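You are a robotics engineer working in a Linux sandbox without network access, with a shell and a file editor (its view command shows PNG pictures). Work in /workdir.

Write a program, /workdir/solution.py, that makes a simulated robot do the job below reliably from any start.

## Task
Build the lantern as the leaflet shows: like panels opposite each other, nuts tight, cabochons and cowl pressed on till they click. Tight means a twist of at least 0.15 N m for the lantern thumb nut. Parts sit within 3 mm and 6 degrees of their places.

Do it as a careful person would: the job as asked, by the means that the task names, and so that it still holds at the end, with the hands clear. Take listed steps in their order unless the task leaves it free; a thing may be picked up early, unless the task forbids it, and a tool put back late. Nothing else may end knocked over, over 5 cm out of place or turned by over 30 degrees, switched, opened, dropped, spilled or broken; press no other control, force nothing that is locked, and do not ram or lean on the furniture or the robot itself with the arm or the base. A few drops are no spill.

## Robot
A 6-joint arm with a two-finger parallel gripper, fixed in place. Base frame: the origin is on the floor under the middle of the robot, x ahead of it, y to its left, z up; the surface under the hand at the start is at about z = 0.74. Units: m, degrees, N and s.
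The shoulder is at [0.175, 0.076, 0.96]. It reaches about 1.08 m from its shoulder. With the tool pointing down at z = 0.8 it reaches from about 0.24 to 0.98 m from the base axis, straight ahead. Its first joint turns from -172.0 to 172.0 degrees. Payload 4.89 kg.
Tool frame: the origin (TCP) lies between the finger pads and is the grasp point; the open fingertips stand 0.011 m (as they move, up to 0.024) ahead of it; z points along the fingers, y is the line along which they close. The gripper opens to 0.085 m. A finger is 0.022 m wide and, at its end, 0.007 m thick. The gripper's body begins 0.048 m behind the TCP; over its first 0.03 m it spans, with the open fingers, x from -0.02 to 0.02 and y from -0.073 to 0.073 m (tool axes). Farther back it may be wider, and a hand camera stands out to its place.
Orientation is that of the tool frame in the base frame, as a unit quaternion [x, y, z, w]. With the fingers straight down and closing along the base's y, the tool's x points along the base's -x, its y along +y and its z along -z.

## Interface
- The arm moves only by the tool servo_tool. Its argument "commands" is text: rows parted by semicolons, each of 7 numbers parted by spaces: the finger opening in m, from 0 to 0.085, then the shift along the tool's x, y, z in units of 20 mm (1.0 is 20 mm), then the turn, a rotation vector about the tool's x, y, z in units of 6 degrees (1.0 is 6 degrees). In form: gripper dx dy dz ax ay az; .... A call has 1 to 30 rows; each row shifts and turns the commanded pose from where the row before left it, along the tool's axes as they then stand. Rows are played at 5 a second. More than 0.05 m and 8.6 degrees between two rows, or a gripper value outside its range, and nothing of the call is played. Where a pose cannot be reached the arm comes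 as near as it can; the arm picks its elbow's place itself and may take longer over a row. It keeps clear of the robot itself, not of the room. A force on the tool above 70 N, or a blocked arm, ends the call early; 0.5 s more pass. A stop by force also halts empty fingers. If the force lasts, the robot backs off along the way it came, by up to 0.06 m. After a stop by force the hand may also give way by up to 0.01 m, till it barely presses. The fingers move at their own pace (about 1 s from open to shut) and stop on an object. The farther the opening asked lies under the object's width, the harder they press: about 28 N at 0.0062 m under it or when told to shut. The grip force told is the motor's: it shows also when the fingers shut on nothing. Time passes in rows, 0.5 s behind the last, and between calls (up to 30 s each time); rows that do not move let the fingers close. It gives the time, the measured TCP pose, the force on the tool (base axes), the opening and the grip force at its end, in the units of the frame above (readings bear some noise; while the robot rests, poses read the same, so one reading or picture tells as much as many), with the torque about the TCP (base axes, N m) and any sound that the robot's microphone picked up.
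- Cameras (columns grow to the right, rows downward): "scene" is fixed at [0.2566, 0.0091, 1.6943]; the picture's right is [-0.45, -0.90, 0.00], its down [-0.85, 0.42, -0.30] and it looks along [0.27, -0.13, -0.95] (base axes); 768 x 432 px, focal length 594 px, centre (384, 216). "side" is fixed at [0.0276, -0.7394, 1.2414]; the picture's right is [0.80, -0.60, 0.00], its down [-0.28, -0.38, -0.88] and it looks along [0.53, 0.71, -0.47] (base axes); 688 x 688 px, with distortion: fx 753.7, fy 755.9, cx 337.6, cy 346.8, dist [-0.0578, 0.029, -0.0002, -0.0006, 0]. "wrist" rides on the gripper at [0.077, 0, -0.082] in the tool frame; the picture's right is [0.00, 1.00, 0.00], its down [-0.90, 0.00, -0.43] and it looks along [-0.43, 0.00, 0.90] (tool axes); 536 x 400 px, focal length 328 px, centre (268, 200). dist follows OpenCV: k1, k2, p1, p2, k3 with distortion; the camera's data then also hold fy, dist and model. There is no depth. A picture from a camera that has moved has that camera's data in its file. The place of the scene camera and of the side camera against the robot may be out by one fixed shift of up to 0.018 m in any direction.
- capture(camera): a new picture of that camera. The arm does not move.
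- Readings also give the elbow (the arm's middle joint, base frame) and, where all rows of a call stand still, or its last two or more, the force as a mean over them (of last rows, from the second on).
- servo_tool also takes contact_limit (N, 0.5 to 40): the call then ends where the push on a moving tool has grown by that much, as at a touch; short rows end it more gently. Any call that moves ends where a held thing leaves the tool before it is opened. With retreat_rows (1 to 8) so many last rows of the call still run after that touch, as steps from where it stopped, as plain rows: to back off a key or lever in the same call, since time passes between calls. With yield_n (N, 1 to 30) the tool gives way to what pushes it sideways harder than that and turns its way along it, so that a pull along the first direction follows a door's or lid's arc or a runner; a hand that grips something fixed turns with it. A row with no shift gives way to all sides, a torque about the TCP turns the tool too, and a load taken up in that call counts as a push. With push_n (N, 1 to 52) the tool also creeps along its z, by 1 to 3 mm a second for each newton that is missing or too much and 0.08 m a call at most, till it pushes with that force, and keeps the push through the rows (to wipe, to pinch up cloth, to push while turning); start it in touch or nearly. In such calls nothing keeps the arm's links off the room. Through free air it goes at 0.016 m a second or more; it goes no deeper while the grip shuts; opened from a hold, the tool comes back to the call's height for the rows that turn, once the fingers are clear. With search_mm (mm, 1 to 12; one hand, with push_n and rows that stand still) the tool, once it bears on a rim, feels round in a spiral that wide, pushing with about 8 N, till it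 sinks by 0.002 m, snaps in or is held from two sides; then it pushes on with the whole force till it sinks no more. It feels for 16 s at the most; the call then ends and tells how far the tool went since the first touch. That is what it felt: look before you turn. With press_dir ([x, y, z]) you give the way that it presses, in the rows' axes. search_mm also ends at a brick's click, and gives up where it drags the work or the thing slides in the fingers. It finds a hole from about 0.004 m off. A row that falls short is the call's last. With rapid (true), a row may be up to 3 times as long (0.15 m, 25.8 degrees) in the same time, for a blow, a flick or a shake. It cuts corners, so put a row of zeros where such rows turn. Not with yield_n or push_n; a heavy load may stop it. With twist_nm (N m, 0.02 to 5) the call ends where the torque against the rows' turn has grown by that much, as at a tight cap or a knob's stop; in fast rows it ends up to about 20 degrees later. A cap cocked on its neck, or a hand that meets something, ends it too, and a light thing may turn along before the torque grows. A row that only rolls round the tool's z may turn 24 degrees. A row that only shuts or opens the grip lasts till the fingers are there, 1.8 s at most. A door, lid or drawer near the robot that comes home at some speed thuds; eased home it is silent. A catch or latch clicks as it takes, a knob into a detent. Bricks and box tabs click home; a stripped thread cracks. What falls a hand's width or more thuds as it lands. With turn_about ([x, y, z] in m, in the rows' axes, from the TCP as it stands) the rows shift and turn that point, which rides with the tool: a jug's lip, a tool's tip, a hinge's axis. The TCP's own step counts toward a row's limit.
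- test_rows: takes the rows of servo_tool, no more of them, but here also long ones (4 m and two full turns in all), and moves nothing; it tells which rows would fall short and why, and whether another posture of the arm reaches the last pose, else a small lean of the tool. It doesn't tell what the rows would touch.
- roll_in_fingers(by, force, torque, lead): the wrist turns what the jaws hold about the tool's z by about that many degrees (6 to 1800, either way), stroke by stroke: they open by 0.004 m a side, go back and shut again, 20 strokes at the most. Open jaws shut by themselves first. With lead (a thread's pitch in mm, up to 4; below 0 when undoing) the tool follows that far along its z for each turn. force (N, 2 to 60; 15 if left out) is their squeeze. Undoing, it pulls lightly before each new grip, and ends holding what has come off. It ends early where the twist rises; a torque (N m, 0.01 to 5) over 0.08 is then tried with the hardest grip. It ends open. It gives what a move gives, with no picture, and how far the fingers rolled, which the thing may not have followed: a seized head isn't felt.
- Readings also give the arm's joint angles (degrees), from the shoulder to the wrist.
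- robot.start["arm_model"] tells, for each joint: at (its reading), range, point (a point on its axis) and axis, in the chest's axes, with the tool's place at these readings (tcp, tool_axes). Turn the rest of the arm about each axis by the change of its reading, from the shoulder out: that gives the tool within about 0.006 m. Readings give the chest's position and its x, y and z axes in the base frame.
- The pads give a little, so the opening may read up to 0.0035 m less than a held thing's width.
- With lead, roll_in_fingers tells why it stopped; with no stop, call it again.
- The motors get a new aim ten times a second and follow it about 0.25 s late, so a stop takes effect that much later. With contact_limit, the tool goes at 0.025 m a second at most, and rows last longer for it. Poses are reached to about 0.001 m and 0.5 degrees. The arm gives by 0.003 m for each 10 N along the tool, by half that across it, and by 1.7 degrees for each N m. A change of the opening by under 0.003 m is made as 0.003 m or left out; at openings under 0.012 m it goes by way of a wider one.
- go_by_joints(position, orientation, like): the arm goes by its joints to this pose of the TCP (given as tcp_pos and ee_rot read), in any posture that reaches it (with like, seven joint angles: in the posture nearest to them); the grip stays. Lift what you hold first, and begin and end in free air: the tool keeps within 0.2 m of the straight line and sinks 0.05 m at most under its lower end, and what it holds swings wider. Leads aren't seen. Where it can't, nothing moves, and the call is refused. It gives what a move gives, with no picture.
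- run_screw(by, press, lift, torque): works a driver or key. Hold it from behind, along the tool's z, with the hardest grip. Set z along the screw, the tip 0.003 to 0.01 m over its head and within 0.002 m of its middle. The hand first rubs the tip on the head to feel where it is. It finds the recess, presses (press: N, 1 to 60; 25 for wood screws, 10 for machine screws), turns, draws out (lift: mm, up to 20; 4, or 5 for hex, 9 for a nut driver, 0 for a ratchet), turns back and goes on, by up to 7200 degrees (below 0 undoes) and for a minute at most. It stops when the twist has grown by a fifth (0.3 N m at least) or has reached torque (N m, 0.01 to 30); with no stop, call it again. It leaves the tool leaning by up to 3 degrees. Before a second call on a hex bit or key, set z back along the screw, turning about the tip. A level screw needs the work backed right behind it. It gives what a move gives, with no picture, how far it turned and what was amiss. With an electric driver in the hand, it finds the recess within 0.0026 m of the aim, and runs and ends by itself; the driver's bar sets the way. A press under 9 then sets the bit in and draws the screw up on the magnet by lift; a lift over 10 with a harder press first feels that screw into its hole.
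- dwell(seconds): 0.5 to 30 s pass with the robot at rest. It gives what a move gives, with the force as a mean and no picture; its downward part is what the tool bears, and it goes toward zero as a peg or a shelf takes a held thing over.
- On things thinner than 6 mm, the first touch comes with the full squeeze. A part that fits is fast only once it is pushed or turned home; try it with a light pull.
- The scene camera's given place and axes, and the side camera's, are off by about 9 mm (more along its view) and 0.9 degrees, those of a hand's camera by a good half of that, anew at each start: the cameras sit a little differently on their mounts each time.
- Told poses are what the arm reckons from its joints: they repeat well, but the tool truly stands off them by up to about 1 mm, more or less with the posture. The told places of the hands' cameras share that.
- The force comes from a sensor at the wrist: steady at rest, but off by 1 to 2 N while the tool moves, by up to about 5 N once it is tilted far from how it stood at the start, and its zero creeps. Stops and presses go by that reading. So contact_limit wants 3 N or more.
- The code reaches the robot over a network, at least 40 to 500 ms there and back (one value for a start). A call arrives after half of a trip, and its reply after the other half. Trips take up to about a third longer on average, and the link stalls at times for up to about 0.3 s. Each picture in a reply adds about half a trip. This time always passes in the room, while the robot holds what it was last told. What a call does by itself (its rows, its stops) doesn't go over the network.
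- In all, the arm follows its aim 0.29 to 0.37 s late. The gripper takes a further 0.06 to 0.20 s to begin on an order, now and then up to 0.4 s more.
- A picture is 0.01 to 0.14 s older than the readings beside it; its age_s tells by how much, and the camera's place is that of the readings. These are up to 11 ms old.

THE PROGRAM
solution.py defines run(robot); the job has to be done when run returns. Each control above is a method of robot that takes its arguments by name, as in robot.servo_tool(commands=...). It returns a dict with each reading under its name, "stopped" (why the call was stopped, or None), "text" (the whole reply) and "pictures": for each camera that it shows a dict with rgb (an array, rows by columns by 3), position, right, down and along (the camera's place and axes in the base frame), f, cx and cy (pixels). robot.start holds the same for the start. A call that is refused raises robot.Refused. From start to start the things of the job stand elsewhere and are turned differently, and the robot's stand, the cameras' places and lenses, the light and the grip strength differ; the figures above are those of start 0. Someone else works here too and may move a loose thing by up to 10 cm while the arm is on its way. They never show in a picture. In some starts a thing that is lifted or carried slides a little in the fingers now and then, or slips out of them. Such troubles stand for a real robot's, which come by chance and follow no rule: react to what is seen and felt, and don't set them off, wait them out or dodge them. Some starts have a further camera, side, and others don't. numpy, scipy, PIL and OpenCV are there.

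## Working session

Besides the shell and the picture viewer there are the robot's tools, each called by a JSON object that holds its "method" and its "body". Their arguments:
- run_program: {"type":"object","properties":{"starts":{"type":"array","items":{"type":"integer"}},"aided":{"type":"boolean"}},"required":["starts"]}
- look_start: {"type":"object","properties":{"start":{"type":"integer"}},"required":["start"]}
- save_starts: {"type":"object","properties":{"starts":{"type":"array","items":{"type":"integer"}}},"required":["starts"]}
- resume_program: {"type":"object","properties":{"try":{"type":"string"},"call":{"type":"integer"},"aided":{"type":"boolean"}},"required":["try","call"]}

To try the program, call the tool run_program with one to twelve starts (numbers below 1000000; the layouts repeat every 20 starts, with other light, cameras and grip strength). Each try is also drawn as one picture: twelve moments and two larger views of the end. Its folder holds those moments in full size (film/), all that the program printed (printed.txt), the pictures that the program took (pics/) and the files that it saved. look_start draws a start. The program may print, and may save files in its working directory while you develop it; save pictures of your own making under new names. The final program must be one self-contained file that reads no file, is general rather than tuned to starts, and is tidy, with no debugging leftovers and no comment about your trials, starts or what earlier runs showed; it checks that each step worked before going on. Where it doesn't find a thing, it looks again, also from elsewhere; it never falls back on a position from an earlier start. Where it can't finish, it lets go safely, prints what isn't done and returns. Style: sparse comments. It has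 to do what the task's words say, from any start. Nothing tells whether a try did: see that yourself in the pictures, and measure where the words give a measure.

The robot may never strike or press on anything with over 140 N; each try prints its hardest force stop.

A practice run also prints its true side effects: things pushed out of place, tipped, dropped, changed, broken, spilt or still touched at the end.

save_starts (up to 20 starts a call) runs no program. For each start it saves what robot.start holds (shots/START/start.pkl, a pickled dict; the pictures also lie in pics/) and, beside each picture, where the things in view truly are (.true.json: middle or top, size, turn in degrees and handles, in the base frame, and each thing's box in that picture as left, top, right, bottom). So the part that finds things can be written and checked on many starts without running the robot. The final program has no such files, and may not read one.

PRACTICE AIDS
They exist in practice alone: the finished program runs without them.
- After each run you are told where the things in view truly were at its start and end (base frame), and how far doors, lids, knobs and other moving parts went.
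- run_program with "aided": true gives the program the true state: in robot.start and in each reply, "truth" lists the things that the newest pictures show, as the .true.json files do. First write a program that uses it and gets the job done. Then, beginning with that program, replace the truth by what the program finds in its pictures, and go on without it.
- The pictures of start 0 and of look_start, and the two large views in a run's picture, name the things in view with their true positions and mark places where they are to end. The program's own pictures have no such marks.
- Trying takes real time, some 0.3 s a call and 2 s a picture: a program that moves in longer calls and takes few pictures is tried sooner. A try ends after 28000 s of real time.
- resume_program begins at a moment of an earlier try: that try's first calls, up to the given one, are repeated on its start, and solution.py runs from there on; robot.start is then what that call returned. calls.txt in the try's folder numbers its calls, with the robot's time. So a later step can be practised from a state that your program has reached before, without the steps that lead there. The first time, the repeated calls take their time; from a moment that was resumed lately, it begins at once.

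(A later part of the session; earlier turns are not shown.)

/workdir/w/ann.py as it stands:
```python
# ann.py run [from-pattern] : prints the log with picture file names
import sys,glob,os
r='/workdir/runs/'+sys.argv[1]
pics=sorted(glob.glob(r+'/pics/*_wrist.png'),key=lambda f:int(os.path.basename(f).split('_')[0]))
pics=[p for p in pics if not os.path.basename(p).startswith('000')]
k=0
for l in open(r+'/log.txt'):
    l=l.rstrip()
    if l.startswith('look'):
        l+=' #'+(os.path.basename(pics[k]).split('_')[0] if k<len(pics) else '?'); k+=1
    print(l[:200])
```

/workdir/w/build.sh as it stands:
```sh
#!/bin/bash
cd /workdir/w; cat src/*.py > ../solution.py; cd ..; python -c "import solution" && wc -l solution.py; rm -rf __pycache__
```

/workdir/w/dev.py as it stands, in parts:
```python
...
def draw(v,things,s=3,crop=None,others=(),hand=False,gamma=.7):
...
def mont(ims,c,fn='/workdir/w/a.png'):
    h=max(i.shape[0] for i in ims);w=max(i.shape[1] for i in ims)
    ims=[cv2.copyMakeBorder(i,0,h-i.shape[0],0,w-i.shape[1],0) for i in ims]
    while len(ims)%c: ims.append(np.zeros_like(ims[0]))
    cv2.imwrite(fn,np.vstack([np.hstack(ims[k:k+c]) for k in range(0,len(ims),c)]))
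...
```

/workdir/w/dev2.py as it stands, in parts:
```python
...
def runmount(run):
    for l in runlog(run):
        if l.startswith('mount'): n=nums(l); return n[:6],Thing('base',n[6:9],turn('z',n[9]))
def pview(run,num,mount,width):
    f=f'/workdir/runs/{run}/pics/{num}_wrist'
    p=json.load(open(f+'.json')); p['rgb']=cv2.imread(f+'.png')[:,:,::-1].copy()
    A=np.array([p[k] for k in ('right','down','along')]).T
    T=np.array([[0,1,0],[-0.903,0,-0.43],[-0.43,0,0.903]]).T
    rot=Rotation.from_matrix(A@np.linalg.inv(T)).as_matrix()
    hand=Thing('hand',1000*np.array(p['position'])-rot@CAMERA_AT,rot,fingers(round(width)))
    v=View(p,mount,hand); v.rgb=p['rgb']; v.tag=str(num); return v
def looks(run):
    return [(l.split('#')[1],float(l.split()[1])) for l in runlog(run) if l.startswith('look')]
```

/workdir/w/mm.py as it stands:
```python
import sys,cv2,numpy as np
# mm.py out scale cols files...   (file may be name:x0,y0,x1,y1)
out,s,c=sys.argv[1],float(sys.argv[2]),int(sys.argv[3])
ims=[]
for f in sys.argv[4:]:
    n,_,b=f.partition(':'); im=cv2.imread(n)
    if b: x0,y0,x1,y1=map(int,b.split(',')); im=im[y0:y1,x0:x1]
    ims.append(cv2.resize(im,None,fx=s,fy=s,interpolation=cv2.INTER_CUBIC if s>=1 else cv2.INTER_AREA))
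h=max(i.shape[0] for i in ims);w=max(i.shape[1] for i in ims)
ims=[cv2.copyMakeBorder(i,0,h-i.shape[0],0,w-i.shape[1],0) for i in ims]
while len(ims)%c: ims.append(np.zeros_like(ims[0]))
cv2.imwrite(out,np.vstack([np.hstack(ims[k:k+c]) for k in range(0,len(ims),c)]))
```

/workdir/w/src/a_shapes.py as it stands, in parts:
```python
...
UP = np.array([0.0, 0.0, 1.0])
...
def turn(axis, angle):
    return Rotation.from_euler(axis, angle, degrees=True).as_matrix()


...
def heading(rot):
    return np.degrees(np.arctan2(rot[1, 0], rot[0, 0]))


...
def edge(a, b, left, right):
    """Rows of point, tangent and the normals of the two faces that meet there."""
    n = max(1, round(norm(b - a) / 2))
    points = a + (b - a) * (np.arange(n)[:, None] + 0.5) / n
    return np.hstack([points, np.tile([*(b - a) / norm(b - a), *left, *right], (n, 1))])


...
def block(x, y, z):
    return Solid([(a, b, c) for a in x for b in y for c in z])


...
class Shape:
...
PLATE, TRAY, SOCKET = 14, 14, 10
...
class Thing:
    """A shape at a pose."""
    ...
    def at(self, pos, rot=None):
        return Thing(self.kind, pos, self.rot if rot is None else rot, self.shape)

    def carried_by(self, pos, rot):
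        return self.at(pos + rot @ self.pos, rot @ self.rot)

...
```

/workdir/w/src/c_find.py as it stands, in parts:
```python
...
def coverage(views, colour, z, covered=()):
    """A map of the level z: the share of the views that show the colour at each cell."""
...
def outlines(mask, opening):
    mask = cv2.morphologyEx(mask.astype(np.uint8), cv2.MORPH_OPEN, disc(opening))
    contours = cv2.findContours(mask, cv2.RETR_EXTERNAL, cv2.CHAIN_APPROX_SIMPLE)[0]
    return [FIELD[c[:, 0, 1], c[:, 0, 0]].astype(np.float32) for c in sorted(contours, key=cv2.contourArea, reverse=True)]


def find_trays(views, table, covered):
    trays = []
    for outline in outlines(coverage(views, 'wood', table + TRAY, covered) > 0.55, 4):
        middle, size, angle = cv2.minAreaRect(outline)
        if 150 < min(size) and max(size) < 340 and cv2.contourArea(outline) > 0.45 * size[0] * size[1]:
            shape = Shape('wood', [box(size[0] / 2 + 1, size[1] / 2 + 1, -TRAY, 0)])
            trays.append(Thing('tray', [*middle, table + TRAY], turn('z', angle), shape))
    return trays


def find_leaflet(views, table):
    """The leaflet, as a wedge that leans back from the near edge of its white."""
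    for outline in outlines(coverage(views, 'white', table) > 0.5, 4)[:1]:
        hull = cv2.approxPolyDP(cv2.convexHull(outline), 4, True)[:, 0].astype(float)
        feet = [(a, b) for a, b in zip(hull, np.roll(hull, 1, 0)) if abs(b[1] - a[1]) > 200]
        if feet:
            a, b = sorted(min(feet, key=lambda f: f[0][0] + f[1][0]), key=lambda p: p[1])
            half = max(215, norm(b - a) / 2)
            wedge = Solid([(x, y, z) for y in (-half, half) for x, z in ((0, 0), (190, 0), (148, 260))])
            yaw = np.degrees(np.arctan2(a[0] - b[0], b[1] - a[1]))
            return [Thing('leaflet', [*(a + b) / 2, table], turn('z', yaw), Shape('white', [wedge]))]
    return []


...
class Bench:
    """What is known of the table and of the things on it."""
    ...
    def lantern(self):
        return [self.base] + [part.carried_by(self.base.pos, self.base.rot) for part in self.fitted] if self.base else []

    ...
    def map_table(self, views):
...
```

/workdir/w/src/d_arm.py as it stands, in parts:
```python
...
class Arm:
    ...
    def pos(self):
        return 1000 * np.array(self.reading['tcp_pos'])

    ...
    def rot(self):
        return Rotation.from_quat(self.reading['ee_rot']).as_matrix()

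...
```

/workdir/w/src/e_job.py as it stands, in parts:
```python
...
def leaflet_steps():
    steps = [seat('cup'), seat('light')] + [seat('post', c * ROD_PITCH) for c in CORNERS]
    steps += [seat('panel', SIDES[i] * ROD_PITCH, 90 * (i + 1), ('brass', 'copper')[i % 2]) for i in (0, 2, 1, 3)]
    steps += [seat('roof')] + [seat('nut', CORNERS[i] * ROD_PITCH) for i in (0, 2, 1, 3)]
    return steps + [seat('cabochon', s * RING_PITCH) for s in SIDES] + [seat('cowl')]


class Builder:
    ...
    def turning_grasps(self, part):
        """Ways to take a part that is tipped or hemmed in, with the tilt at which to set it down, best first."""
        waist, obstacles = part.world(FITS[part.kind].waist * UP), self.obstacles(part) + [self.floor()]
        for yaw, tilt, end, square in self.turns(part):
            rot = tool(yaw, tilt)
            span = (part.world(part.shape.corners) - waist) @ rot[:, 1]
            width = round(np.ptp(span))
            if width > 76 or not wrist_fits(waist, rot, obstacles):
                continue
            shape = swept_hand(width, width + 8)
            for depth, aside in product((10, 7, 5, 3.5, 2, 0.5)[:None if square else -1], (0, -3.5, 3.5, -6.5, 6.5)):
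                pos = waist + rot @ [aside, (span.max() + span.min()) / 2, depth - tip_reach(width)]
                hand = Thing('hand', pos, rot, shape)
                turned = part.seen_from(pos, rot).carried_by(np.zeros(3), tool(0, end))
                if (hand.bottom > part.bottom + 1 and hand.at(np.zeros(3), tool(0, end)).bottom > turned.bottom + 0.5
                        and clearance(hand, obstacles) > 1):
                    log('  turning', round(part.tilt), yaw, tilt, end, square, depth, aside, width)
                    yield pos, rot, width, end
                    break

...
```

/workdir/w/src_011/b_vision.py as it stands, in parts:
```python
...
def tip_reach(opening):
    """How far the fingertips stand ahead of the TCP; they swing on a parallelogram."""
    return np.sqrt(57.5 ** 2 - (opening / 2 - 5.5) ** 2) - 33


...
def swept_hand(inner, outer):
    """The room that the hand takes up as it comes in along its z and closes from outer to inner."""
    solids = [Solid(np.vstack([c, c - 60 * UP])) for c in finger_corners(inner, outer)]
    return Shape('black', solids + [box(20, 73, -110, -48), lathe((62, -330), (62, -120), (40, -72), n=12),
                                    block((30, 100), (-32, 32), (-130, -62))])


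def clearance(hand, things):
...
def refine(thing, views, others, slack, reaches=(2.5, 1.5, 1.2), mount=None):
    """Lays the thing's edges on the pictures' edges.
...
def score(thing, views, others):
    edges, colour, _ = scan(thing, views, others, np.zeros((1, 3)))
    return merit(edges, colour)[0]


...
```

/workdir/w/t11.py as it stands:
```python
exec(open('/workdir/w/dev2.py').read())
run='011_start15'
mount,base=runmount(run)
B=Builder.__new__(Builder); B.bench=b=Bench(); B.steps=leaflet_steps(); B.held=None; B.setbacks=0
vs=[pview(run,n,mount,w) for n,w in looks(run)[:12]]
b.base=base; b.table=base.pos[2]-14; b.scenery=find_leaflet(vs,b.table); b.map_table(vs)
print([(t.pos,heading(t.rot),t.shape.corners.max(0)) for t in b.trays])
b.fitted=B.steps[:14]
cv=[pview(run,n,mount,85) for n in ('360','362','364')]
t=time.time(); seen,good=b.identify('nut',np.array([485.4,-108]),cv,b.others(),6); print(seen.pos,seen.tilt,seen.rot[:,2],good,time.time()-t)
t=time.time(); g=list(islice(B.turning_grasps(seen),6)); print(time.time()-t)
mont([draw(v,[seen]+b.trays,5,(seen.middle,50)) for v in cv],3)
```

View /workdir/w/a.png

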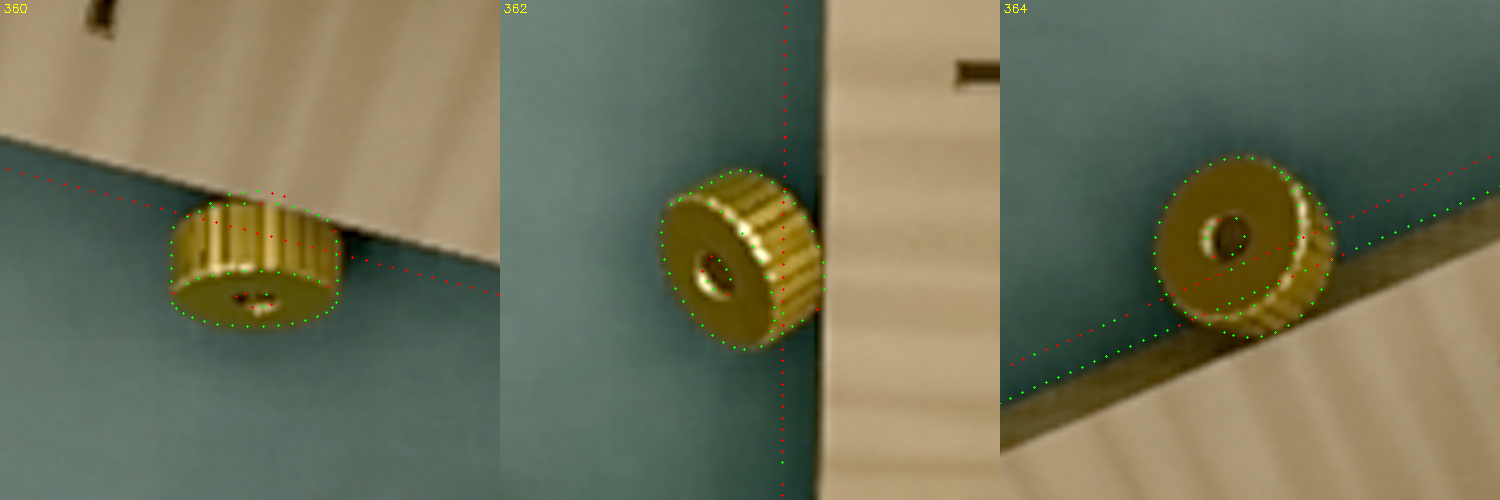

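```bash
cd /workdir/w; python - <<'E'
def sub(f,a,b):
    s=open(f).read(); assert s.count(a)==1,(f,a,s.count(a)); open(f,'w').write(s.replace(a,b))
f='src/c_find.py'
s=open(f).read()
i=s.index("def find_trays("); j=s.index("def find_leaflet(")
s=s[:i]+'''def slab(sides):
    return Shape('wood', [block((sides[0], -sides[2]), (sides[1], -sides[3]), (-TRAY, 0))])


def find_trays(views, table, covered):
    """The wooden trays: found by their colour, then each side is drawn in to its edge."""
    trays = []
    for outline in outlines(coverage(views, 'wood', table + TRAY, covered) > 0.55, 4):
        middle, size, angle = cv2.minAreaRect(outline)
        if 150 < min(size) and max(size) < 340 and cv2.contourArea(outline) > 0.45 * size[0] * size[1]:
            sides = np.tile(size, 2) / 2
            tray = Thing('tray', [*middle, table + TRAY], turn('z', angle), slab(sides))
            for steps in (np.arange(-8, 4.1, 1), np.arange(-1.5, 1.6, 0.5)):
                for side in np.eye(4):
                    scores = [score(Thing('tray', tray.pos, tray.rot, slab(sides + s * side)), views, covered) for s in steps]
                    sides = sides + steps[np.argmax(scores)] * side
                tray.shape = slab(sides)
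                tray = refine(tray, views, covered, [1, 1, 0, 0, 0, 1])
            trays.append(tray)
    return trays


'''+s[j:]
open(f,'w').write(s)
sub('src/e_job.py','''            shape = swept_hand(width, width + 8)
''','''            shape = swept_hand(width, width + 8)
            if clearance(Thing('hand', waist - rot[:, 2] * tip_reach(width), rot, shape), obstacles) < -6:
                continue
''')
E
cat > t12.py <<'E'
exec(open('/workdir/w/dev2.py').read())
for run in ['011_start0','011_start2','011_start15']:
    mount,base=runmount(run); b=Bench()
    vs=[pview(run,n,mount,w) for n,w in looks(run)[:12]]
    b.base=base; b.table=base.pos[2]-14; b.scenery=find_leaflet(vs,b.table); t=time.time(); b.map_table(vs)
    print(round(time.time()-t,1),[(t.middle.round(1),round(heading(t.rot),1),np.ptp(t.shape.corners,axis=0)[:2].round(1),round(score(t,vs,[]),2)) for t in b.trays])
E
export OMP_NUM_THREADS=1 OPENBLAS_NUM_THREADS=1; python t12.py; python t11.py
```

```text
4.7 [(array([ 469.5, -359.6,  746.6]), np.float64(90.0), array([240. , 281.5]), np.float64(0.69)), (array([478.8, 116.1, 746.6]), np.float64(-0.0), array([223. , 231.5]), np.float64(0.7))]
4.5 [(array([ 521. , -360.8,  747.7]), np.float64(90.0), array([241.5, 280.5]), np.float64(0.75)), (array([530.6, 115.2, 747.7]), np.float64(90.0), array([230. , 222.5]), np.float64(0.73))]
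4.3 [(array([ 517.6, -446.9,  747.4]), np.float64(2.8), array([281.3, 238.9]), np.float64(0.8)), (array([530.6,  16.7, 747.4]), np.float64(89.9), array([230.5, 223.5]), np.float64(0.67))]
[(array([ 517.13, -446.9 ,  754.37]), np.float64(2.849534014550842), array([141.15, 119.47,   0.  ])), (array([530.31,  12.47, 754.37]), np.float64(89.85982431847393), array([119.5, 111.5,   0. ]))]
[ 485.21 -104.62  746.05] 48.37667336895946 [ 0.19 -0.72  0.66] 0.668662290780048 0.3518562316894531
  turning 48 104.96 15 63.38 True 2 6.5 24
  turning 48 74.96 0 0 False 10 6.5 26
  turning 48 -75.04 0 0 True 10 -6.5 24
  turning 48 -90.04 0 0 False 10 0 25
  turning 48 -105.04 0 0 False 10 -6.5 26
  turning 48 -75.04 -8 -8 True 10 -6.5 24
3.9677865505218506
```

```bash
cd /workdir/w; ./build.sh
```

```text
1448 solution.py
```

{"method": "run_program", "body": {"starts": [0,2,15]}}

```text
start 0: the program ran to its end; ended at 404 s after 198 calls; force stops 0; side effects: none; picture: runs/012_start0/film.png
truly, at the start (base frame, m): lantern base middle [0.491, -0.146, 0.796], turned -90.0 degrees; grooved post middle [0.556, 0.196, 0.788], turned -90.0 degrees; grooved post middle [0.556, 0.142, 0.788], turned -90.0 degrees; grooved post middle [0.556, 0.088, 0.788], turned -90.0 degrees; grooved post middle [0.556, 0.034, 0.788], turned -90.0 degrees; brass lantern panel middle [0.406, 0.172, 0.785], turned -90.0 degrees; brass lantern panel middle [0.476, 0.058, 0.785], turned -90.0 degrees; copper lantern panel middle [0.406, 0.058, 0.785], turned -90.0 degrees; copper lantern panel middle [0.476, 0.172, 0.785], turned -90.0 degrees; candle cup middle [0.492, -0.438, 0.754], turned -90.0 degrees; tea light middle [0.554, -0.412, 0.762], turned 173.0 degrees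; lantern roof middle [0.538, -0.312, 0.765], turned -90.0 degrees; lantern thumb nut middle [0.5, -0.03, 0.747], turned 95.0 degrees; resin cabochon middle [0.392, -0.307, 0.762], turned 124.0 degrees; lantern thumb nut middle [0.428, -0.318, 0.761], turned -90.0 degrees; resin cabochon middle [0.362, -0.362, 0.762], turned -90.0 degrees
truly, at the end (base frame, m): lantern base middle [0.491, -0.146, 0.796], turned -90.0 degrees; grooved post middle [0.566, 0.191, 0.793], turned -98.0 degrees; grooved post middle [0.559, 0.138, 0.793], turned -98.0 degrees; grooved post middle [0.446, -0.101, 0.794], turned -90.0 degrees; grooved post middle [0.536, -0.101, 0.794], turned -90.0 degrees; brass lantern panel middle [0.433, 0.189, 0.785], turned -99.0 degrees; brass lantern panel middle [0.485, 0.066, 0.785], turned -99.0 degrees; copper lantern panel middle [0.416, 0.076, 0.785], turned -99.0 degrees; copper lantern panel middle [0.502, 0.179, 0.785], turned -99.0 degrees; candle cup middle [0.491, -0.145, 0.776], turned -90.0 degrees; tea light middle [0.492, -0.146, 0.786], turned 172.0 degrees; lantern roof middle [0.538, -0.312, 0.765], turned -90.0 degrees; lantern thumb nut middle [0.5, -0.03, 0.747], turned 95.0 degrees; resin cabochon middle [0.392, -0.307, 0.762], turned 124.0 degrees; lantern thumb nut middle [0.428, -0.318, 0.761], turned -90.0 degrees; resin cabochon middle [0.362, -0.362, 0.762], turned -90.0 degrees
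Setback: the post left the fingers
Setback: the post is not where it was
Setback: the post is not where it was
Setback: there is no room to take the post
Setback: there is no room to take the post
Setback: there is no room to take the post
Setback: there is no room to take the post
Setback: there is no room to take the post
Setback: there is no room to take the post
Setback: there is no room to take the post
Stopped: the post could not be fitted
Not fitted: post, post, panel, panel, panel, panel, roof, thumb nut, thumb nut, thumb nut, thumb nut, cabochon, cabochon, cabochon, cabochon, cowl

start 2: the program ran to its end; ended at 4255 s after 1612 calls; force stops 0; side effects: none; picture: runs/012_start2/film.png
truly, at the start (base frame, m): lantern base middle [0.548, -0.101, 0.796], turned 177.0 degrees; grooved post middle [0.606, 0.196, 0.788], turned -90.0 degrees; grooved post middle [0.606, 0.142, 0.788], turned -90.0 degrees; grooved post middle [0.606, 0.088, 0.788], turned -90.0 degrees; grooved post middle [0.606, 0.034, 0.788], turned -90.0 degrees; brass lantern panel middle [0.456, 0.172, 0.785], turned -90.0 degrees; brass lantern panel middle [0.526, 0.058, 0.785], turned -90.0 degrees; copper lantern panel middle [0.456, 0.058, 0.785], turned -90.0 degrees; copper lantern panel middle [0.526, 0.172, 0.785], turned -90.0 degrees; candle cup middle [0.542, -0.438, 0.754], turned -90.0 degrees; tea light middle [0.612, -0.464, 0.762], turned -25.0 degrees; lantern roof middle [0.588, -0.312, 0.765], turned -90.0 degrees; lantern thumb nut middle [0.473, -0.206, 0.747], turned 40.0 degrees; resin cabochon middle [0.412, -0.315, 0.762], turned -90.0 degrees; lantern thumb nut middle [0.478, -0.318, 0.761], turned -90.0 degrees; resin cabochon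 middle [0.412, -0.362, 0.762], turned -90.0 degrees
truly, at the end (base frame, m): lantern base middle [0.548, -0.101, 0.796], turned 177.0 degrees; grooved post middle [0.595, -0.058, 0.794], turned -93.0 degrees; grooved post middle [0.591, -0.148, 0.794], turned -93.0 degrees; grooved post middle [0.501, -0.144, 0.794], turned -93.0 degrees; grooved post middle [0.505, -0.054, 0.794], turned -93.0 degrees; brass lantern panel middle [0.546, -0.146, 0.795], turned -3.0 degrees; brass lantern panel middle [0.551, -0.057, 0.795], turned -3.0 degrees; copper lantern panel middle [0.504, -0.099, 0.795], turned -93.0 degrees; copper lantern panel middle [0.593, -0.104, 0.795], turned -93.0 degrees; candle cup middle [0.548, -0.101, 0.776], turned -93.0 degrees; tea light middle [0.549, -0.101, 0.786], turned -28.0 degrees; lantern roof middle [0.548, -0.101, 0.849], turned -93.0 degrees; lantern thumb nut middle [0.416, -0.173, 0.747], turned 22.0 degrees; resin cabochon middle [0.412, -0.315, 0.762], turned -90.0 degrees; lantern thumb nut middle [0.59, -0.148, 0.847], turned -120.0 degrees; resin cabochon middle [0.412, -0.362, 0.762], turned -90.0 degrees
Setback: the thumb nut would not stand upright
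Setback: the thumb nut would not stand upright
Setback: the thumb nut would not stand upright
Setback: the thumb nut would not stand upright
Setback: the thumb nut would not stand upright
Setback: the thumb nut would not stand upright
Setback: the thumb nut would not stand upright
Setback: the thumb nut would not stand upright
Setback: the thumb nut would not stand upright
Stopped: the thumb nut could not be fitted
Not fitted: thumb nut, cabochon, cabochon, cabochon, cabochon, cowl

start 15: the program ran to its end; ended at 1922 s after 685 calls; force stops 0; side effects: none; picture: runs/012_start15/film.png
truly, at the start (base frame, m): lantern base middle [0.567, -0.223, 0.796], turned 1.0 degrees; grooved post middle [0.606, 0.096, 0.788], turned -90.0 degrees; grooved post middle [0.606, 0.042, 0.788], turned -90.0 degrees; grooved post middle [0.606, -0.012, 0.788], turned -90.0 degrees; grooved post middle [0.606, -0.066, 0.788], turned -90.0 degrees; brass lantern panel middle [0.456, 0.072, 0.785], turned -90.0 degrees; brass lantern panel middle [0.526, -0.042, 0.785], turned -90.0 degrees; copper lantern panel middle [0.456, -0.042, 0.785], turned -90.0 degrees; copper lantern panel middle [0.526, 0.072, 0.785], turned -90.0 degrees; candle cup middle [0.543, -0.525, 0.754], turned -87.0 degrees; tea light middle [0.624, -0.494, 0.762], turned 145.0 degrees; lantern roof middle [0.583, -0.397, 0.765], turned -87.0 degrees; lantern thumb nut middle [0.486, -0.111, 0.75], turned 74.0 degrees; resin cabochon middle [0.407, -0.409, 0.762], turned -87.0 degrees; lantern thumb nut middle [0.473, -0.408, 0.761], turned -87.0 degrees; resin cabochon middle [0.433, -0.455, 0.762], turned 168.0 degrees
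truly, at the end (base frame, m): lantern base middle [0.567, -0.223, 0.796], turned 1.0 degrees; grooved post middle [0.613, -0.267, 0.794], turned -89.0 degrees; grooved post middle [0.523, -0.269, 0.794], turned -89.0 degrees; grooved post middle [0.521, -0.179, 0.794], turned -88.0 degrees; grooved post middle [0.611, -0.177, 0.794], turned -89.0 degrees; brass lantern panel middle [0.523, -0.223, 0.795], turned -89.0 degrees; brass lantern panel middle [0.612, -0.222, 0.795], turned -89.0 degrees; copper lantern panel middle [0.567, -0.178, 0.795], turned -179.0 degrees; copper lantern panel middle [0.569, -0.267, 0.795], turned -179.0 degrees; candle cup middle [0.567, -0.223, 0.776], turned -84.0 degrees; tea light middle [0.567, -0.224, 0.786], turned 148.0 degrees; lantern roof middle [0.568, -0.222, 0.849], turned -89.0 degrees; lantern thumb nut middle [0.613, -0.267, 0.847], turned -122.0 degrees; resin cabochon middle [0.612, -0.221, 0.848], turned -86.0 degrees; lantern thumb nut middle [0.611, -0.177, 0.847], turned -104.0 degrees; resin cabochon middle [0.567, -0.178, 0.849], turned 166.0 degrees
Setback: the cowl did not go in
Stopped: the cowl could not be fitted
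Not fitted: cowl
```

```bash
cd /workdir/w; python ann.py 012_start0 | sed -n '/== post/,$p' | head -90
```

```text
== post 152.1
look 28.4 #083
  confirm post [555.06  34.19 743.62] [-0.12  0.64 -0.02] 0.0 0.65
look 28.4 #085
  confirm post [555.33  34.18 743.44] [ 0.27 -0.01 -0.18] 0.0 0.65
  at grasp [ 0.17 -0.58 -0.38] [-1.15  0.11] 28
  held [ 0.15  0.   79.96] 16.0 28.1
look 16.0 #094
  hold 0.61 0.0 0.61
  lantern [ 490.38 -145.24  753.75] -0.04 [ 0.06 -0.07] -0.05 0.77
  over [  0.13  -0.23 109.29] [-0.04  0.  ]
  lowered -0.2 [ 0.27 -0.21] [-0.9  0.8  0.4] stopped in row 5: the force on the tool changed by
look 60.4 #103
  lantern [ 490.32 -145.27  753.75] -0.06 [-0.06 -0.03] -0.02 0.75
  in place 0.0 0.55 0.55
== post 189.8
look 28.4 #106
  confirm post [555.13  87.13 743.78] [ 0.02 -0.98  0.02] 0.0 0.46
look 28.1 #108
  confirm post [556.64  86.07 743.64] [ 1.51 -1.06 -0.15] 0.0 0.42
  at grasp [ 0.16 -0.37  0.12] [-13.67   0.  ] 28
  held [-0.14  0.   81.16] 18.0 28.1
look 16.3 #116
  hold 0.44 3.5 0.49
  lantern [ 490.31 -145.28  753.75] -0.01 [-0.01 -0.01] 0.05 0.71
  over [ -0.07  -0.13 109.59] [-0.01  0.  ]
  lowered 103.4 [ 0.46 -0.06] [-0.9  0.2  1. ] stopped in row 8: the force on the tool changed by
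look 16.3 #119
  hold 0.42 3.0 0.5
  SLID [-0.13  0.01 84.07]
  pushed 8 {'search_mm': 3} [  2.06  -0.36 -65.  ] [ 1.9 -0.4  1.4]
  lowered -2.4 [0.4 0.4] [ 3.1 -0.8  2.2]
SETBACK the post left the fingers 231.0
look 59.7 #129
  lantern [ 490.47 -145.58  753.75] -0.13 [ 0.16 -0.3 ] -0.12 0.7
  in place 0.5 0.61 0.61
== post 238.1
look 27.5 #131
  confirm post [552.34 139.09 743.68] [-2.36 -2.87  0.02] 0.0 0.17
SETBACK the post is not where it was 241.2
look 85.2 #135
look 85.2 #138
look 85.2 #140
look 28.4 #142
  confirm post [557.04 192.58 743.76] [ 2.69 -3.    0.02] 0.0 0.09
SETBACK the post is not where it was 262.3
look 85.2 #147
look 85.2 #149
look 85.2 #151
look 85.2 #155
look 85.2 #157
look 85.2 #159
look 85.2 #161
look 85.2 #163
look 85.2 #166
look 85.2 #168
  found post [ 919.19 -674.92  746.73] 89 0.57 652
  found post [ 900.96 -584.54  745.75] 87 0.42 99
  found post [ 913.46 -650.49  748.02] 91 0.35 99
look 85.2 #170
look 85.2 #173
look 85.2 #175
  close look [ 915.07 -672.1   748.26] 90.15 0.48
SETBACK there is no room to take the post 319.0
look 85.2 #179
look 85.2 #181
look 85.2 #183
  close look [ 916.09 -673.44  747.44] 89.84 0.48
SETBACK there is no room to take the post 332.1
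look 85.2 #188
look 85.2 #190
look 85.2 #192
  close look [ 915.32 -673.3   747.75] 89.64 0.45
SETBACK there is no room to take the post 344.9
look 85.2 #197
look 85.2 #199
look 85.2 #201
  close look [ 915.78 -672.72  747.4 ] 89.1 0.47
SETBACK there is no room to take the post 357.6
look 85.2 #205
look 85.2 #207
look 85.2 #210
  close look [ 914.11 -673.05  749.26] 91.29 0.48
SETBACK there is no room to take the post 370.5
look 85.2 #214
look 85.2 #216
look 85.2 #218
  close look [ 914.69 -673.13  748.63] 90.66 0.46
SETBACK there is no room to take the post 383.2
look 85.2 #222
```

```bash
cd /workdir/w; python ann.py 012_start15 | tac | sed '/== nut/q' | tac | cut -c1-170 | head -150
```

```text
== nut 1043.7
look 85.2 #352
look 85.2 #354
look 85.2 #356
  close look [ 485.03 -104.92  745.56] 47.05 0.65
  turning 47 -86.08 0 0 False 10 -3.5 25
  at grasp [ 0.19 -0.25  0.43] [-86.27   0.  ] 33
  set down [ 432.51 -156.54  750.05] [-60.   0.] [ 0.52 -0.6  -1.14] 22.1
look 85.2 #371
look 85.2 #373
look 85.2 #375
  way up 0.04
  way up 0.0
  found nut [ 431.7  -152.38  744.16] 44 0.66 133
look 85.2 #377
look 85.2 #379
look 85.2 #381
  close look [ 432.27 -151.94  744.4 ] 42.72 0.67
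  turning 43 111.86 -8 34.72 True 2 0 24
  at grasp [-0.29 -0.13  0.47] [111.81  -7.8 ] 32
  set down [ 416.51 -154.5   746.83] [-90.    34.72] [ 0.34  1.46 -0.57] 22.3
look 85.2 #399
look 85.2 #401
look 85.2 #403
  way up 0.22
  found nut [ 417.29 -152.71  740.13] 0 0.82 147
look 36.4 #405
  confirm nut [ 417.07 -152.53  740.15] [-0.21  0.18  0.02] 0.0 0.71
  way up 0.22
look 36.4 #407
  confirm nut [ 417.24 -152.6   740.4 ] [ 0.17 -0.06  0.24] 0.0 0.68
  way up 0.3
  at grasp [-0.01  0.5   0.24] [-0.   -0.23] 36
  held [ 0.02  0.   26.48] 22.1 29.5
look 22.1 #415
  hold 0.34 0.5 0.38
  lantern [ 567.88 -221.34  754.35] 0.75 [0.15 1.06] -0.37 0.66
  over [-0.29 -0.56 18.28] [0.75 0.  ]
  lowered 6.7 [-0.15 -0.78] [0.1 0.4 0.8] stopped in row 10: the force on the tool changed b
  rolled 1090.0 None [ 612.7 -266.8  870. ] [171.4    0.22] 1252.1
  rolled 900.0 None [ 612.4 -266.8  868.2] [171.17  -0.67] 1313.1
  rolled 143.0 the twist at the wrist rose to the torque asked for [ 612.7 -267.1  867.9] [-144.36   -0.4 ] 1338.3
look 60.4 #427
  lantern [ 567.11 -221.65  754.35] 1.21 [-0.77 -0.32] 0.47 0.7
  in place 0.5 0.59 0.57
== cabochon 1344.0
look 28.3 #429
  confirm cabochon [ 407.32 -408.02  754.14] [-0.07 -0.08  0.01] 0.0 0.71
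look 28.3 #431
  confirm cabochon [ 407.36 -407.92  754.19] [0.04 0.11 0.05] 0.0 0.64
  at grasp [0.14 0.02 0.27] [0.23 0.11] 28
  held [ 0.01  0.   28.11] 16.1 30.2
look 16.1 #438
  hold 0.46 -0.5 0.47
  lantern [ 567.98 -221.34  754.35] 0.87 [0.86 0.32] -0.34 0.62
  over [ 0.02 -1.03  9.04] [0.87 0.  ]
  lowered 0.6 [ 0.11 -0.42] [-0.9  1.1  4.4]
  pushed 24 {} [-0.39 -0.02  1.04] [-4.9  3.5 23.5] snap
  height -0.66 [-2.2  2.3 10.4]
  MISSED [ 0.2  0.  -4.8] [-0.2  0.4  0.1]
look 60.4 #447
  lantern [ 567.84 -221.42  754.35] 1.0 [-0.14 -0.09] 0.13 0.68
  in place -1.0 0.62 0.62
== cabochon 1381.2
look 28.3 #449
  confirm cabochon [ 433.   -454.43  754.18] [0.25 0.37 0.01] 0.0 0.7
look 28.3 #451
  confirm cabochon [ 432.84 -454.47  754.12] [-0.16 -0.04 -0.05] 0.0 0.67
  at grasp [0.26 0.27 0.43] [0.11 0.  ] 28
  held [ 0.45  0.   27.48] 15.6 29.0
look 15.6 #458
  hold 0.42 0.5 0.44
  lantern [ 567.79 -221.61  754.35] 1.11 [-0.04 -0.18] 0.11 0.73
  over [ 0.51 -0.29  7.68] [1.11 0.  ]
  lowered 0.5 [ 0.06 -0.15] [-0.6  0.7  5.1]
  pushed 24 {} [-0.14 -0.25  1.27] [-4.7  4.  24.6] snap
  height -0.43 [-1.7  2.2 10.8]
  MISSED [ 0.   0.  -4.2] [0.  0.9 0.4]
look 60.7 #469
  lantern [ 567.64 -222.39  754.35] 1.24 [-0.15 -0.79] 0.13 0.71
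  in place -1.0 0.67 0.67
== cabochon 1417.2
look 27.6 #471
  confirm cabochon [ 403.98 -479.05  754.39] [0.13 0.3  0.01] 0.0 0.7
look 27.6 #473
  confirm cabochon [ 403.73 -479.06  754.38] [-0.25 -0.01 -0.01] 0.0 0.68
  at grasp [-0.53  0.26  0.57] [-0. -0.] 28
  held [-0.53  0.   28.32] 15.6 30.2
look 15.6 #480
  hold 0.46 0.0 0.46
  lantern [ 567.74 -221.78  754.35] 1.48 [0.11 0.61] 0.24 0.7
  over [ 0.37 -0.67  8.64] [1.48 0.  ]
  lowered 0.8 [-0.21 -0.03] [-0.8  1.3  5.5]
  pushed 24 {} [-0.51  0.07  1.04] [-7.1  5.3 23.4] snap
  height -0.66 [-4.9  3.4 12.8]
  MISSED [ 0.9  0.  -3.6] [0.1 0.8 0.3]
look 60.7 #490
  lantern [ 567.89 -221.69  754.35] 1.58 [0.15 0.09] 0.1 0.71
  in place 0.0 0.65 0.65
== cabochon 1453.5
look 27.6 #492
  confirm cabochon [ 414.29 -548.65  754.3 ] [0.1  0.09 0.01] 0.0 0.71
look 27.6 #494
  confirm cabochon [ 414.28 -548.75  754.32] [-0.01 -0.09  0.02] 0.0 0.69
  at grasp [ 0.52  0.25 -0.67] [-0.  0.] 28
  held [ 0.32  0.   28.07] 16.1 29.4
look 16.1 #501
  hold 0.52 1.0 0.58
  lantern [ 568.12 -221.58  754.35] 0.97 [0.23 0.11] -0.61 0.71
  over [-1.37  0.6   8.38] [-89.03   0.  ]
  lowered 0.5 [ 0.22 -0.3 ] [-0.3  1.   4.9]
  pushed 24 {} [ 0.32 -0.6   0.98] [-4.4  4.2 23.9] snap
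  height -0.82 [-1.8  2.  10.3]
  MISSED [ 0.  -0.1 -3.7] [-0.5  0.5  0. ]
look 60.4 #512
  lantern [ 567.9  -221.64  754.35] 0.98 [-0.22 -0.06] 0.01 0.71
  in place -1.0 0.74 0.72
== cowl 1490.1
look 60.4 #514
  confirm cowl [ 471.79 -527.98  754.51] [0.12 0.14 0.13] 0.0 0.65
look 60.4 #516
  confirm cowl [ 471.6  -527.77  754.83] [-0.18  0.21  0.32] 0.0 0.63
  at grasp [ 0.3   0.37 -0.77] [ 0.23 -0.  ] 60
  held [ 0.3   0.   23.47] 48.0 29.4
look 48.0 #523
  hold 0.53 -0.5 0.55
  lantern [ 568.04 -221.71  754.35] 1.32 [ 0.14 -0.07] 0.34 0.74
  over [ 0.07 -0.69 13.48] [1.32 0.  ]
  lowered 3.1 [ 0.23 -0.15] [-0.2  0.8  0.8] stopped in row 11: the force on the tool changed b
look 48.0 #526
  hold 0.42 0.0 0.42
  pushed 8 {'search_mm': 3} [-0.77  0.05 -0.1 ] [2.1 1.3 1. ]  stopped in row 8: it sank and bears again, or is held from t
  lowered 3.0 [0.2 0. ] [0.8 0.9 1. ] stopped in row 4: the force on the tool changed by
look 48.0 #529
  hold 0.47 -0.5 0.48
  pushed 8 {'search_mm': 3} [1.3 0.2 0. ] [-1.3  0.8  1.6]  stopped in row 8: it sank and bears again, or is held from t
  lowered 3.0 [-0.1  0. ] [-0.3  0.5  1.2] stopped in row 4: the force on the tool changed by
look 48.0 #532
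  hold 0.48 0.0 0.48
  pushed 8 {'search_mm': 3} [-1.2 -0.4  0. ] [1.5 1.8 0.8]  stopped in row 8: it sank and bears again, or is held from t
look 47.5 #534
  hold 0.45 -0.5 0.48
SETBACK the cowl did not go in 1537.7
look 47.5 #539
  hold 0.56 0.0 0.56
  lantern [ 567.81 -221.59  754.35] 1.3 [-0.22  0.13] -0.02 0.74
  over [ 0.09  0.08 13.88] [1.3 0. ]
  lowered 2.9 [ 0.25 -0.36] [-0.1  0.8  1.6] stopped in row 12: the force on the tool changed b
  pushed 24 {} [ 0.55 -0.36 -4.3 ] [-2.7  3.2 20.2] snap
  height -1.42 [-1.1  1.2  9.1]
```

```bash
cd /workdir/w; python ann.py 012_start15 | sed -n '/== cowl/,$p' | sed -n '30,75p' | cut -c1-170; echo ------; python ann.py 012_start2 | tac | sed '/== nut/q' | tac | grep -v '^look' | cut -c1-170 | head -50
```

```text
  over [ 0.09  0.08 13.88] [1.3 0. ]
  lowered 2.9 [ 0.25 -0.36] [-0.1  0.8  1.6] stopped in row 12: the force on the tool changed b
  pushed 24 {} [ 0.55 -0.36 -4.3 ] [-2.7  3.2 20.2] snap
  height -1.42 [-1.1  1.2  9.1]
  MISSED [-0.3  0.2 -3.6] [0.1 0.8 0. ]
look 60.4 #548
  lantern [ 567.78 -221.47  754.35] 1.27 [-0.03  0.12] -0.04 0.74
  in place 3.0 0.6 0.47
look 85.2 #550
look 85.2 #553
look 85.2 #555
  lantern [ 567.75 -221.52  754.35] 1.2 [-0.03 -0.06] -0.06 0.62
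  in place 2.5 0.66 0.55
look 60.4 #557
  confirm cowl [ 567.68 -221.42  856.82] [-0.07  0.1   0.27] 0.0 0.66
look 60.4 #559
  confirm cowl [ 567.45 -221.35  857.19] [-0.23  0.07  0.37] 0.0 0.65
  at grasp [-0.05  0.25  0.07] [-0.23  0.12] 60
  held [ 0.12  0.   24.31] 47.5 30.0
  lowered 3.1 [ 0.15 -0.65] [0.1 0.1 0.9] stopped in row 4: the force on the tool changed by
look 47.5 #564
  hold 0.35 0.5 0.37
  pushed 8 {'search_mm': 3} [ 0.05 -0.65 -0.4 ] [0.6 0.8 0.6]  stopped in row 8: it sank and bears again, or is held from t
  lowered 2.7 [0. 0.] [-0.1  0.5  1.1] stopped in row 4: the force on the tool changed by
  pushed 24 {} [ 0.6  0.  -4.9] [-2.6  2.8 19.9]
  height -2.16 [-1.   1.5  9. ]
  pushed 30 {'search_mm': 2.5} [ 0.1  0.  -1.3] [0.1 0.4 0.8]  stopped in row 8: it sank and bears again, or is held from t
  height -3.46 [0.1 0.4 0.8]
look 60.0 #574
  lantern [ 567.85 -221.93  754.35] 1.17 [ 0.1 -0.4] -0.03 0.73
  in place 2.5 0.59 0.5
look 84.8 #576
look 84.8 #578
look 84.8 #580
  lantern [ 567.85 -221.45  754.35] 1.19 [-0.01  0.48] 0.02 0.63
  in place 2.5 0.66 0.56
look 60.0 #582
  confirm cowl [ 568.07 -221.52  856.81] [ 0.22 -0.07  0.26] 0.0 0.67
look 60.0 #584
  confirm cowl [ 567.75 -221.41  857.24] [-0.32  0.11  0.43] 0.0 0.65
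  at grasp [ 0.35 -0.19 -0.48] [-0.11 -0.34] 60
  held [ 0.54  0.   23.85] 47.5 29.5
  lowered 3.2 [ 0.45 -0.49] [0.  0.2 0.8] stopped in row 4: the force on the tool changed by
look 47.5 #589
  hold 0.4 0.5 0.46
  pushed 8 {'search_mm': 3} [ 0.15 -0.59 -0.4 ] [0.6 1.1 0.7]  stopped in row 8: it sank and bears again, or is held from t
------
== nut 1118.1
  way up 0.1
  close look [ 473.16 -206.39  754.24] 180.0 0.77
  turning 180 0.0 0 0 True 3.5 6.5 24
  at grasp [ 0.54 -0.31  0.23] [ 0.34 -0.46] 32
  set down [ 415.43 -172.17  746.97] [-0.  0.] [-0.49 -0.19 -0.73] 24.1
  way up 0.05
  way up -0.01
  found nut [ 415.62 -172.7   754.18] 180 0.78 135
  way up 0.07
  close look [ 415.66 -172.59  754.34] 180.0 0.78
  turning 180 0.0 0 0 True 3.5 0 24
  at grasp [-0.16 -0.41 -0.07] [0.11 0.  ] 32
  set down [ 416.66 -171.99  747.24] [-0.  0.] [ 0.66  0.05 -0.4 ] 24.1
  way up 0.05
  way up 0.0
  way up 0.0
  way up 0.01
  found nut [ 416.63 -172.82  754.21] 180 0.78 135
  way up 0.05
  close look [ 416.56 -172.58  754.41] 180.0 0.79
  turning 180 0.0 0 0 True 3.5 0 24
  at grasp [ 0.34 -0.32  0.46] [0.   0.23] 32
  set down [ 415.6  -171.6   747.21] [-0.  0.] [-0.36  0.4  -0.49] 24.1
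  way up 0.07
  way up 0.02
  found nut [ 415.36 -172.12  754.26] 180 0.78 135
  way up 0.07
  close look [ 415.51 -172.06  754.31] 180.0 0.79
  turning 180 0.0 0 0 True 3.5 0 24
  at grasp [ 0.09 -0.44  0.06] [0.   0.11] 32
  set down [ 416.11 -172.46  747.31] [-0.  0.] [ 0.15 -0.42 -0.34] 24.1
  way up 0.1
  way up 0.01
  found nut [ 416.12 -173.04  754.46] 180 0.78 135
  way up 0.04
  close look [ 416.18 -173.1   754.25] 180.0 0.77
  turning 180 0.0 0 0 True 3.5 0 24
  at grasp [ 0.02 -0.   -0.28] [-0.23 -0.11] 32
  set down [ 416.13 -172.44  747.55] [-0.  0.] [ 0.24 -0.44 -0.1 ] 24.1
  way up 0.07
  way up 0.01
  found nut [ 415.93 -172.53  754.18] 180 0.77 135
  way up 0.05
  close look [ 415.87 -172.54  754.39] 180.0 0.79
  turning 180 0.0 0 0 True 3.5 0 24
  at grasp [ 0.53  0.04 -0.12] [ 0.34 -0.  ] 32
  set down [ 416.17 -172.54  747.29] [-0.  0.] [ 0.17 -0.58 -0.35] 24.1
SETBACK the thumb nut would not stand upright 1445.5
  way up 0.05
```

```bash
cd /workdir/runs/012_start0/pics; python ../../../w/mm.py /workdir/w/a.png 1 3 083_wrist.png 085_wrist.png 106_wrist.png 108_wrist.png 131_wrist.png 138_wrist.png
```

```text
(no output)
```

View /workdir/w/a.png

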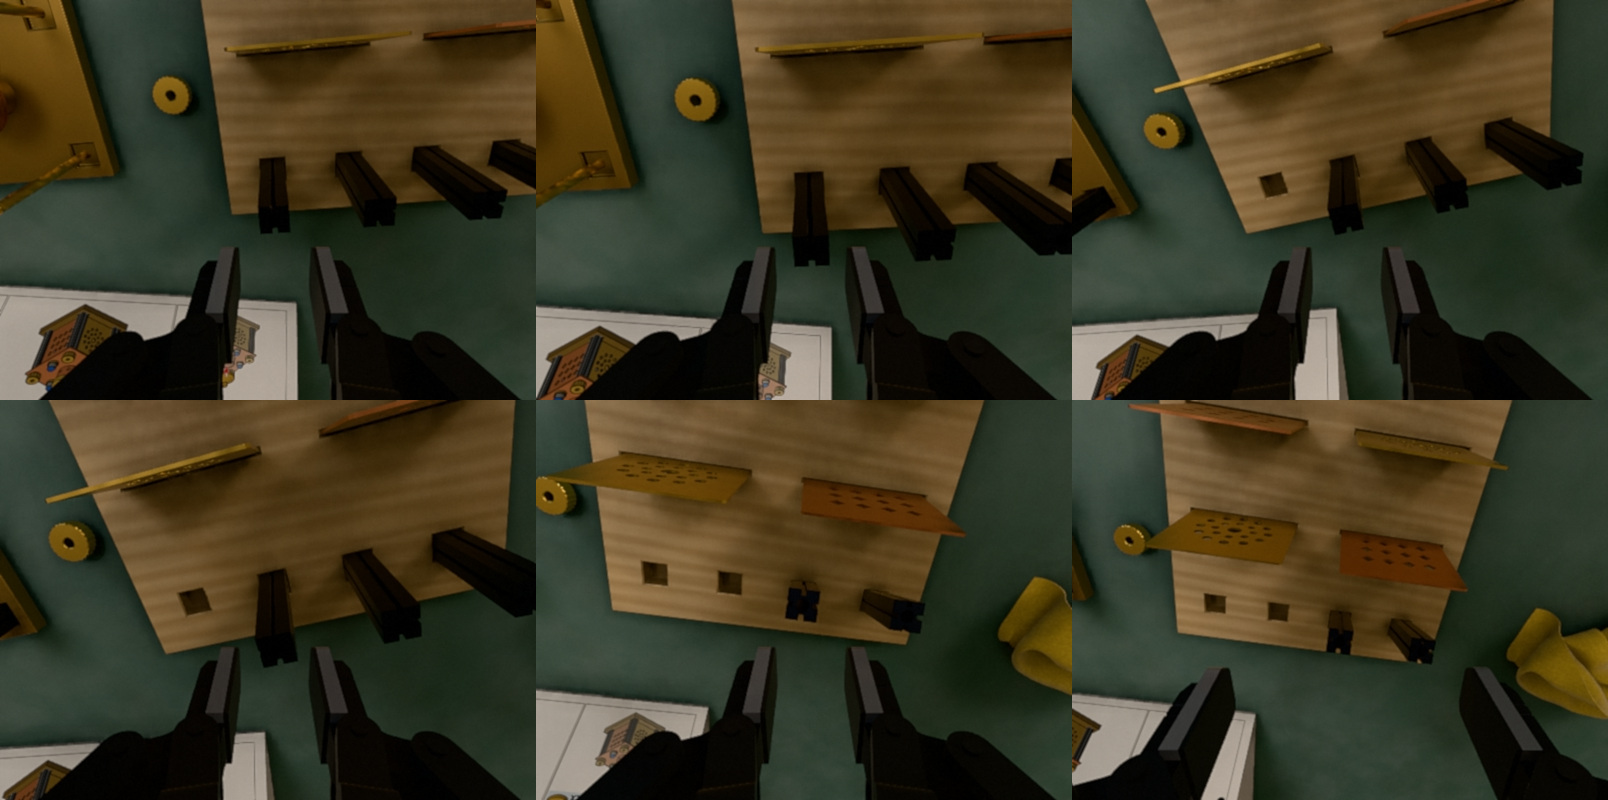

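```bash
cd /workdir/w; cat > t13.py <<'E'
exec(open('/workdir/w/dev2.py').read())
run='012_start15'; mount,base=runmount(run)
b=Bench(); b.base=base.at([567.75,-221.52,754.35],turn('z',1.2)); S=leaflet_steps(); b.fitted=S[:-1]
cowl=S[-1].carried_by(b.base.pos,b.base.rot); cowl=cowl.at(cowl.pos+2.7*UP)
vs=[pview(run,n,mount,85) for n in ('548','550','553','555')]
L=b.lantern()
mont([draw(v,[cowl]+[t for t in L if t.kind in('roof','nut','cabochon')],3,(cowl.middle,95),others=L+[cowl]) for v in vs],2)
E
python t13.py; grep -n -i 'cowl' -B1 -A6 ../runs/00[4-7]_start0/printed.txt | cut -c1-200 | tail -40
```

```text
../runs/007_start0/printed.txt-39-[('tern base', [0.491, -0.145, 0.796], -90.0, 0, [0.74, 0.853]), (' cabochon', [0.535, -0.145, 0.848], 0.0, 0, [0.841, 0.856])]
../runs/007_start0/printed.txt:40:== cowl
../runs/007_start0/printed.txt-41-mv [ 0.4194 -0.4375  0.8084] err [ 0.9  0.  -2. ] t 596.5 [ 0.11 -0.34  0.11] F [-1.7, 1.2, -0.2] [-0.19, -0.27, 0.01] w 0.0597 0.1  
../runs/007_start0/printed.txt-42-mv [ 0.4194 -0.4375  0.7784] err [ 0.4  0.1 -1.1] t 598.7 [ 0.11 -0.34  0.11] F [-1.3, 1.3, -0.6] [-0.2, -0.2, 0.01] w 0.0597 0.1  
../runs/007_start0/printed.txt-43-grip t 601.7 [ 0.11 -0.34  0.11] F [-1.6, 1.5, -0.3] [-0.24, -0.24, 0.01] w 0.0479 27.7  
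../runs/007_start0/printed.txt-44-mv [ 0.4194 -0.4375  0.7984] err [ 0.5 -0.3 -1.3] t 604.1 [ 0.11 -0.34  0.11] F [-1.3, 1.2, -1.8] [-0.18, -0.2, 0.0] w 0.0479 26.9  
../runs/007_start0/printed.txt-45-mv [ 0.4194 -0.4375  0.97  ] err [ 0.4 -0.1 -1.5] t 606.1 [0.11 0.   0.11] F [-1.2, 1.5, -1.9] [-0.23, -0.19, -0.01] w 0.0479 27.4  
../runs/007_start0/printed.txt-46-mv [ 0.4904 -0.1452  0.8914] err [-0.6 -0.5 -0. ] t 611.5 [0.11 0.   0.11] F [-1.1, 1.8, -0.9] [-0.27, -0.16, 0.02] w 0.0479 27.2  
```

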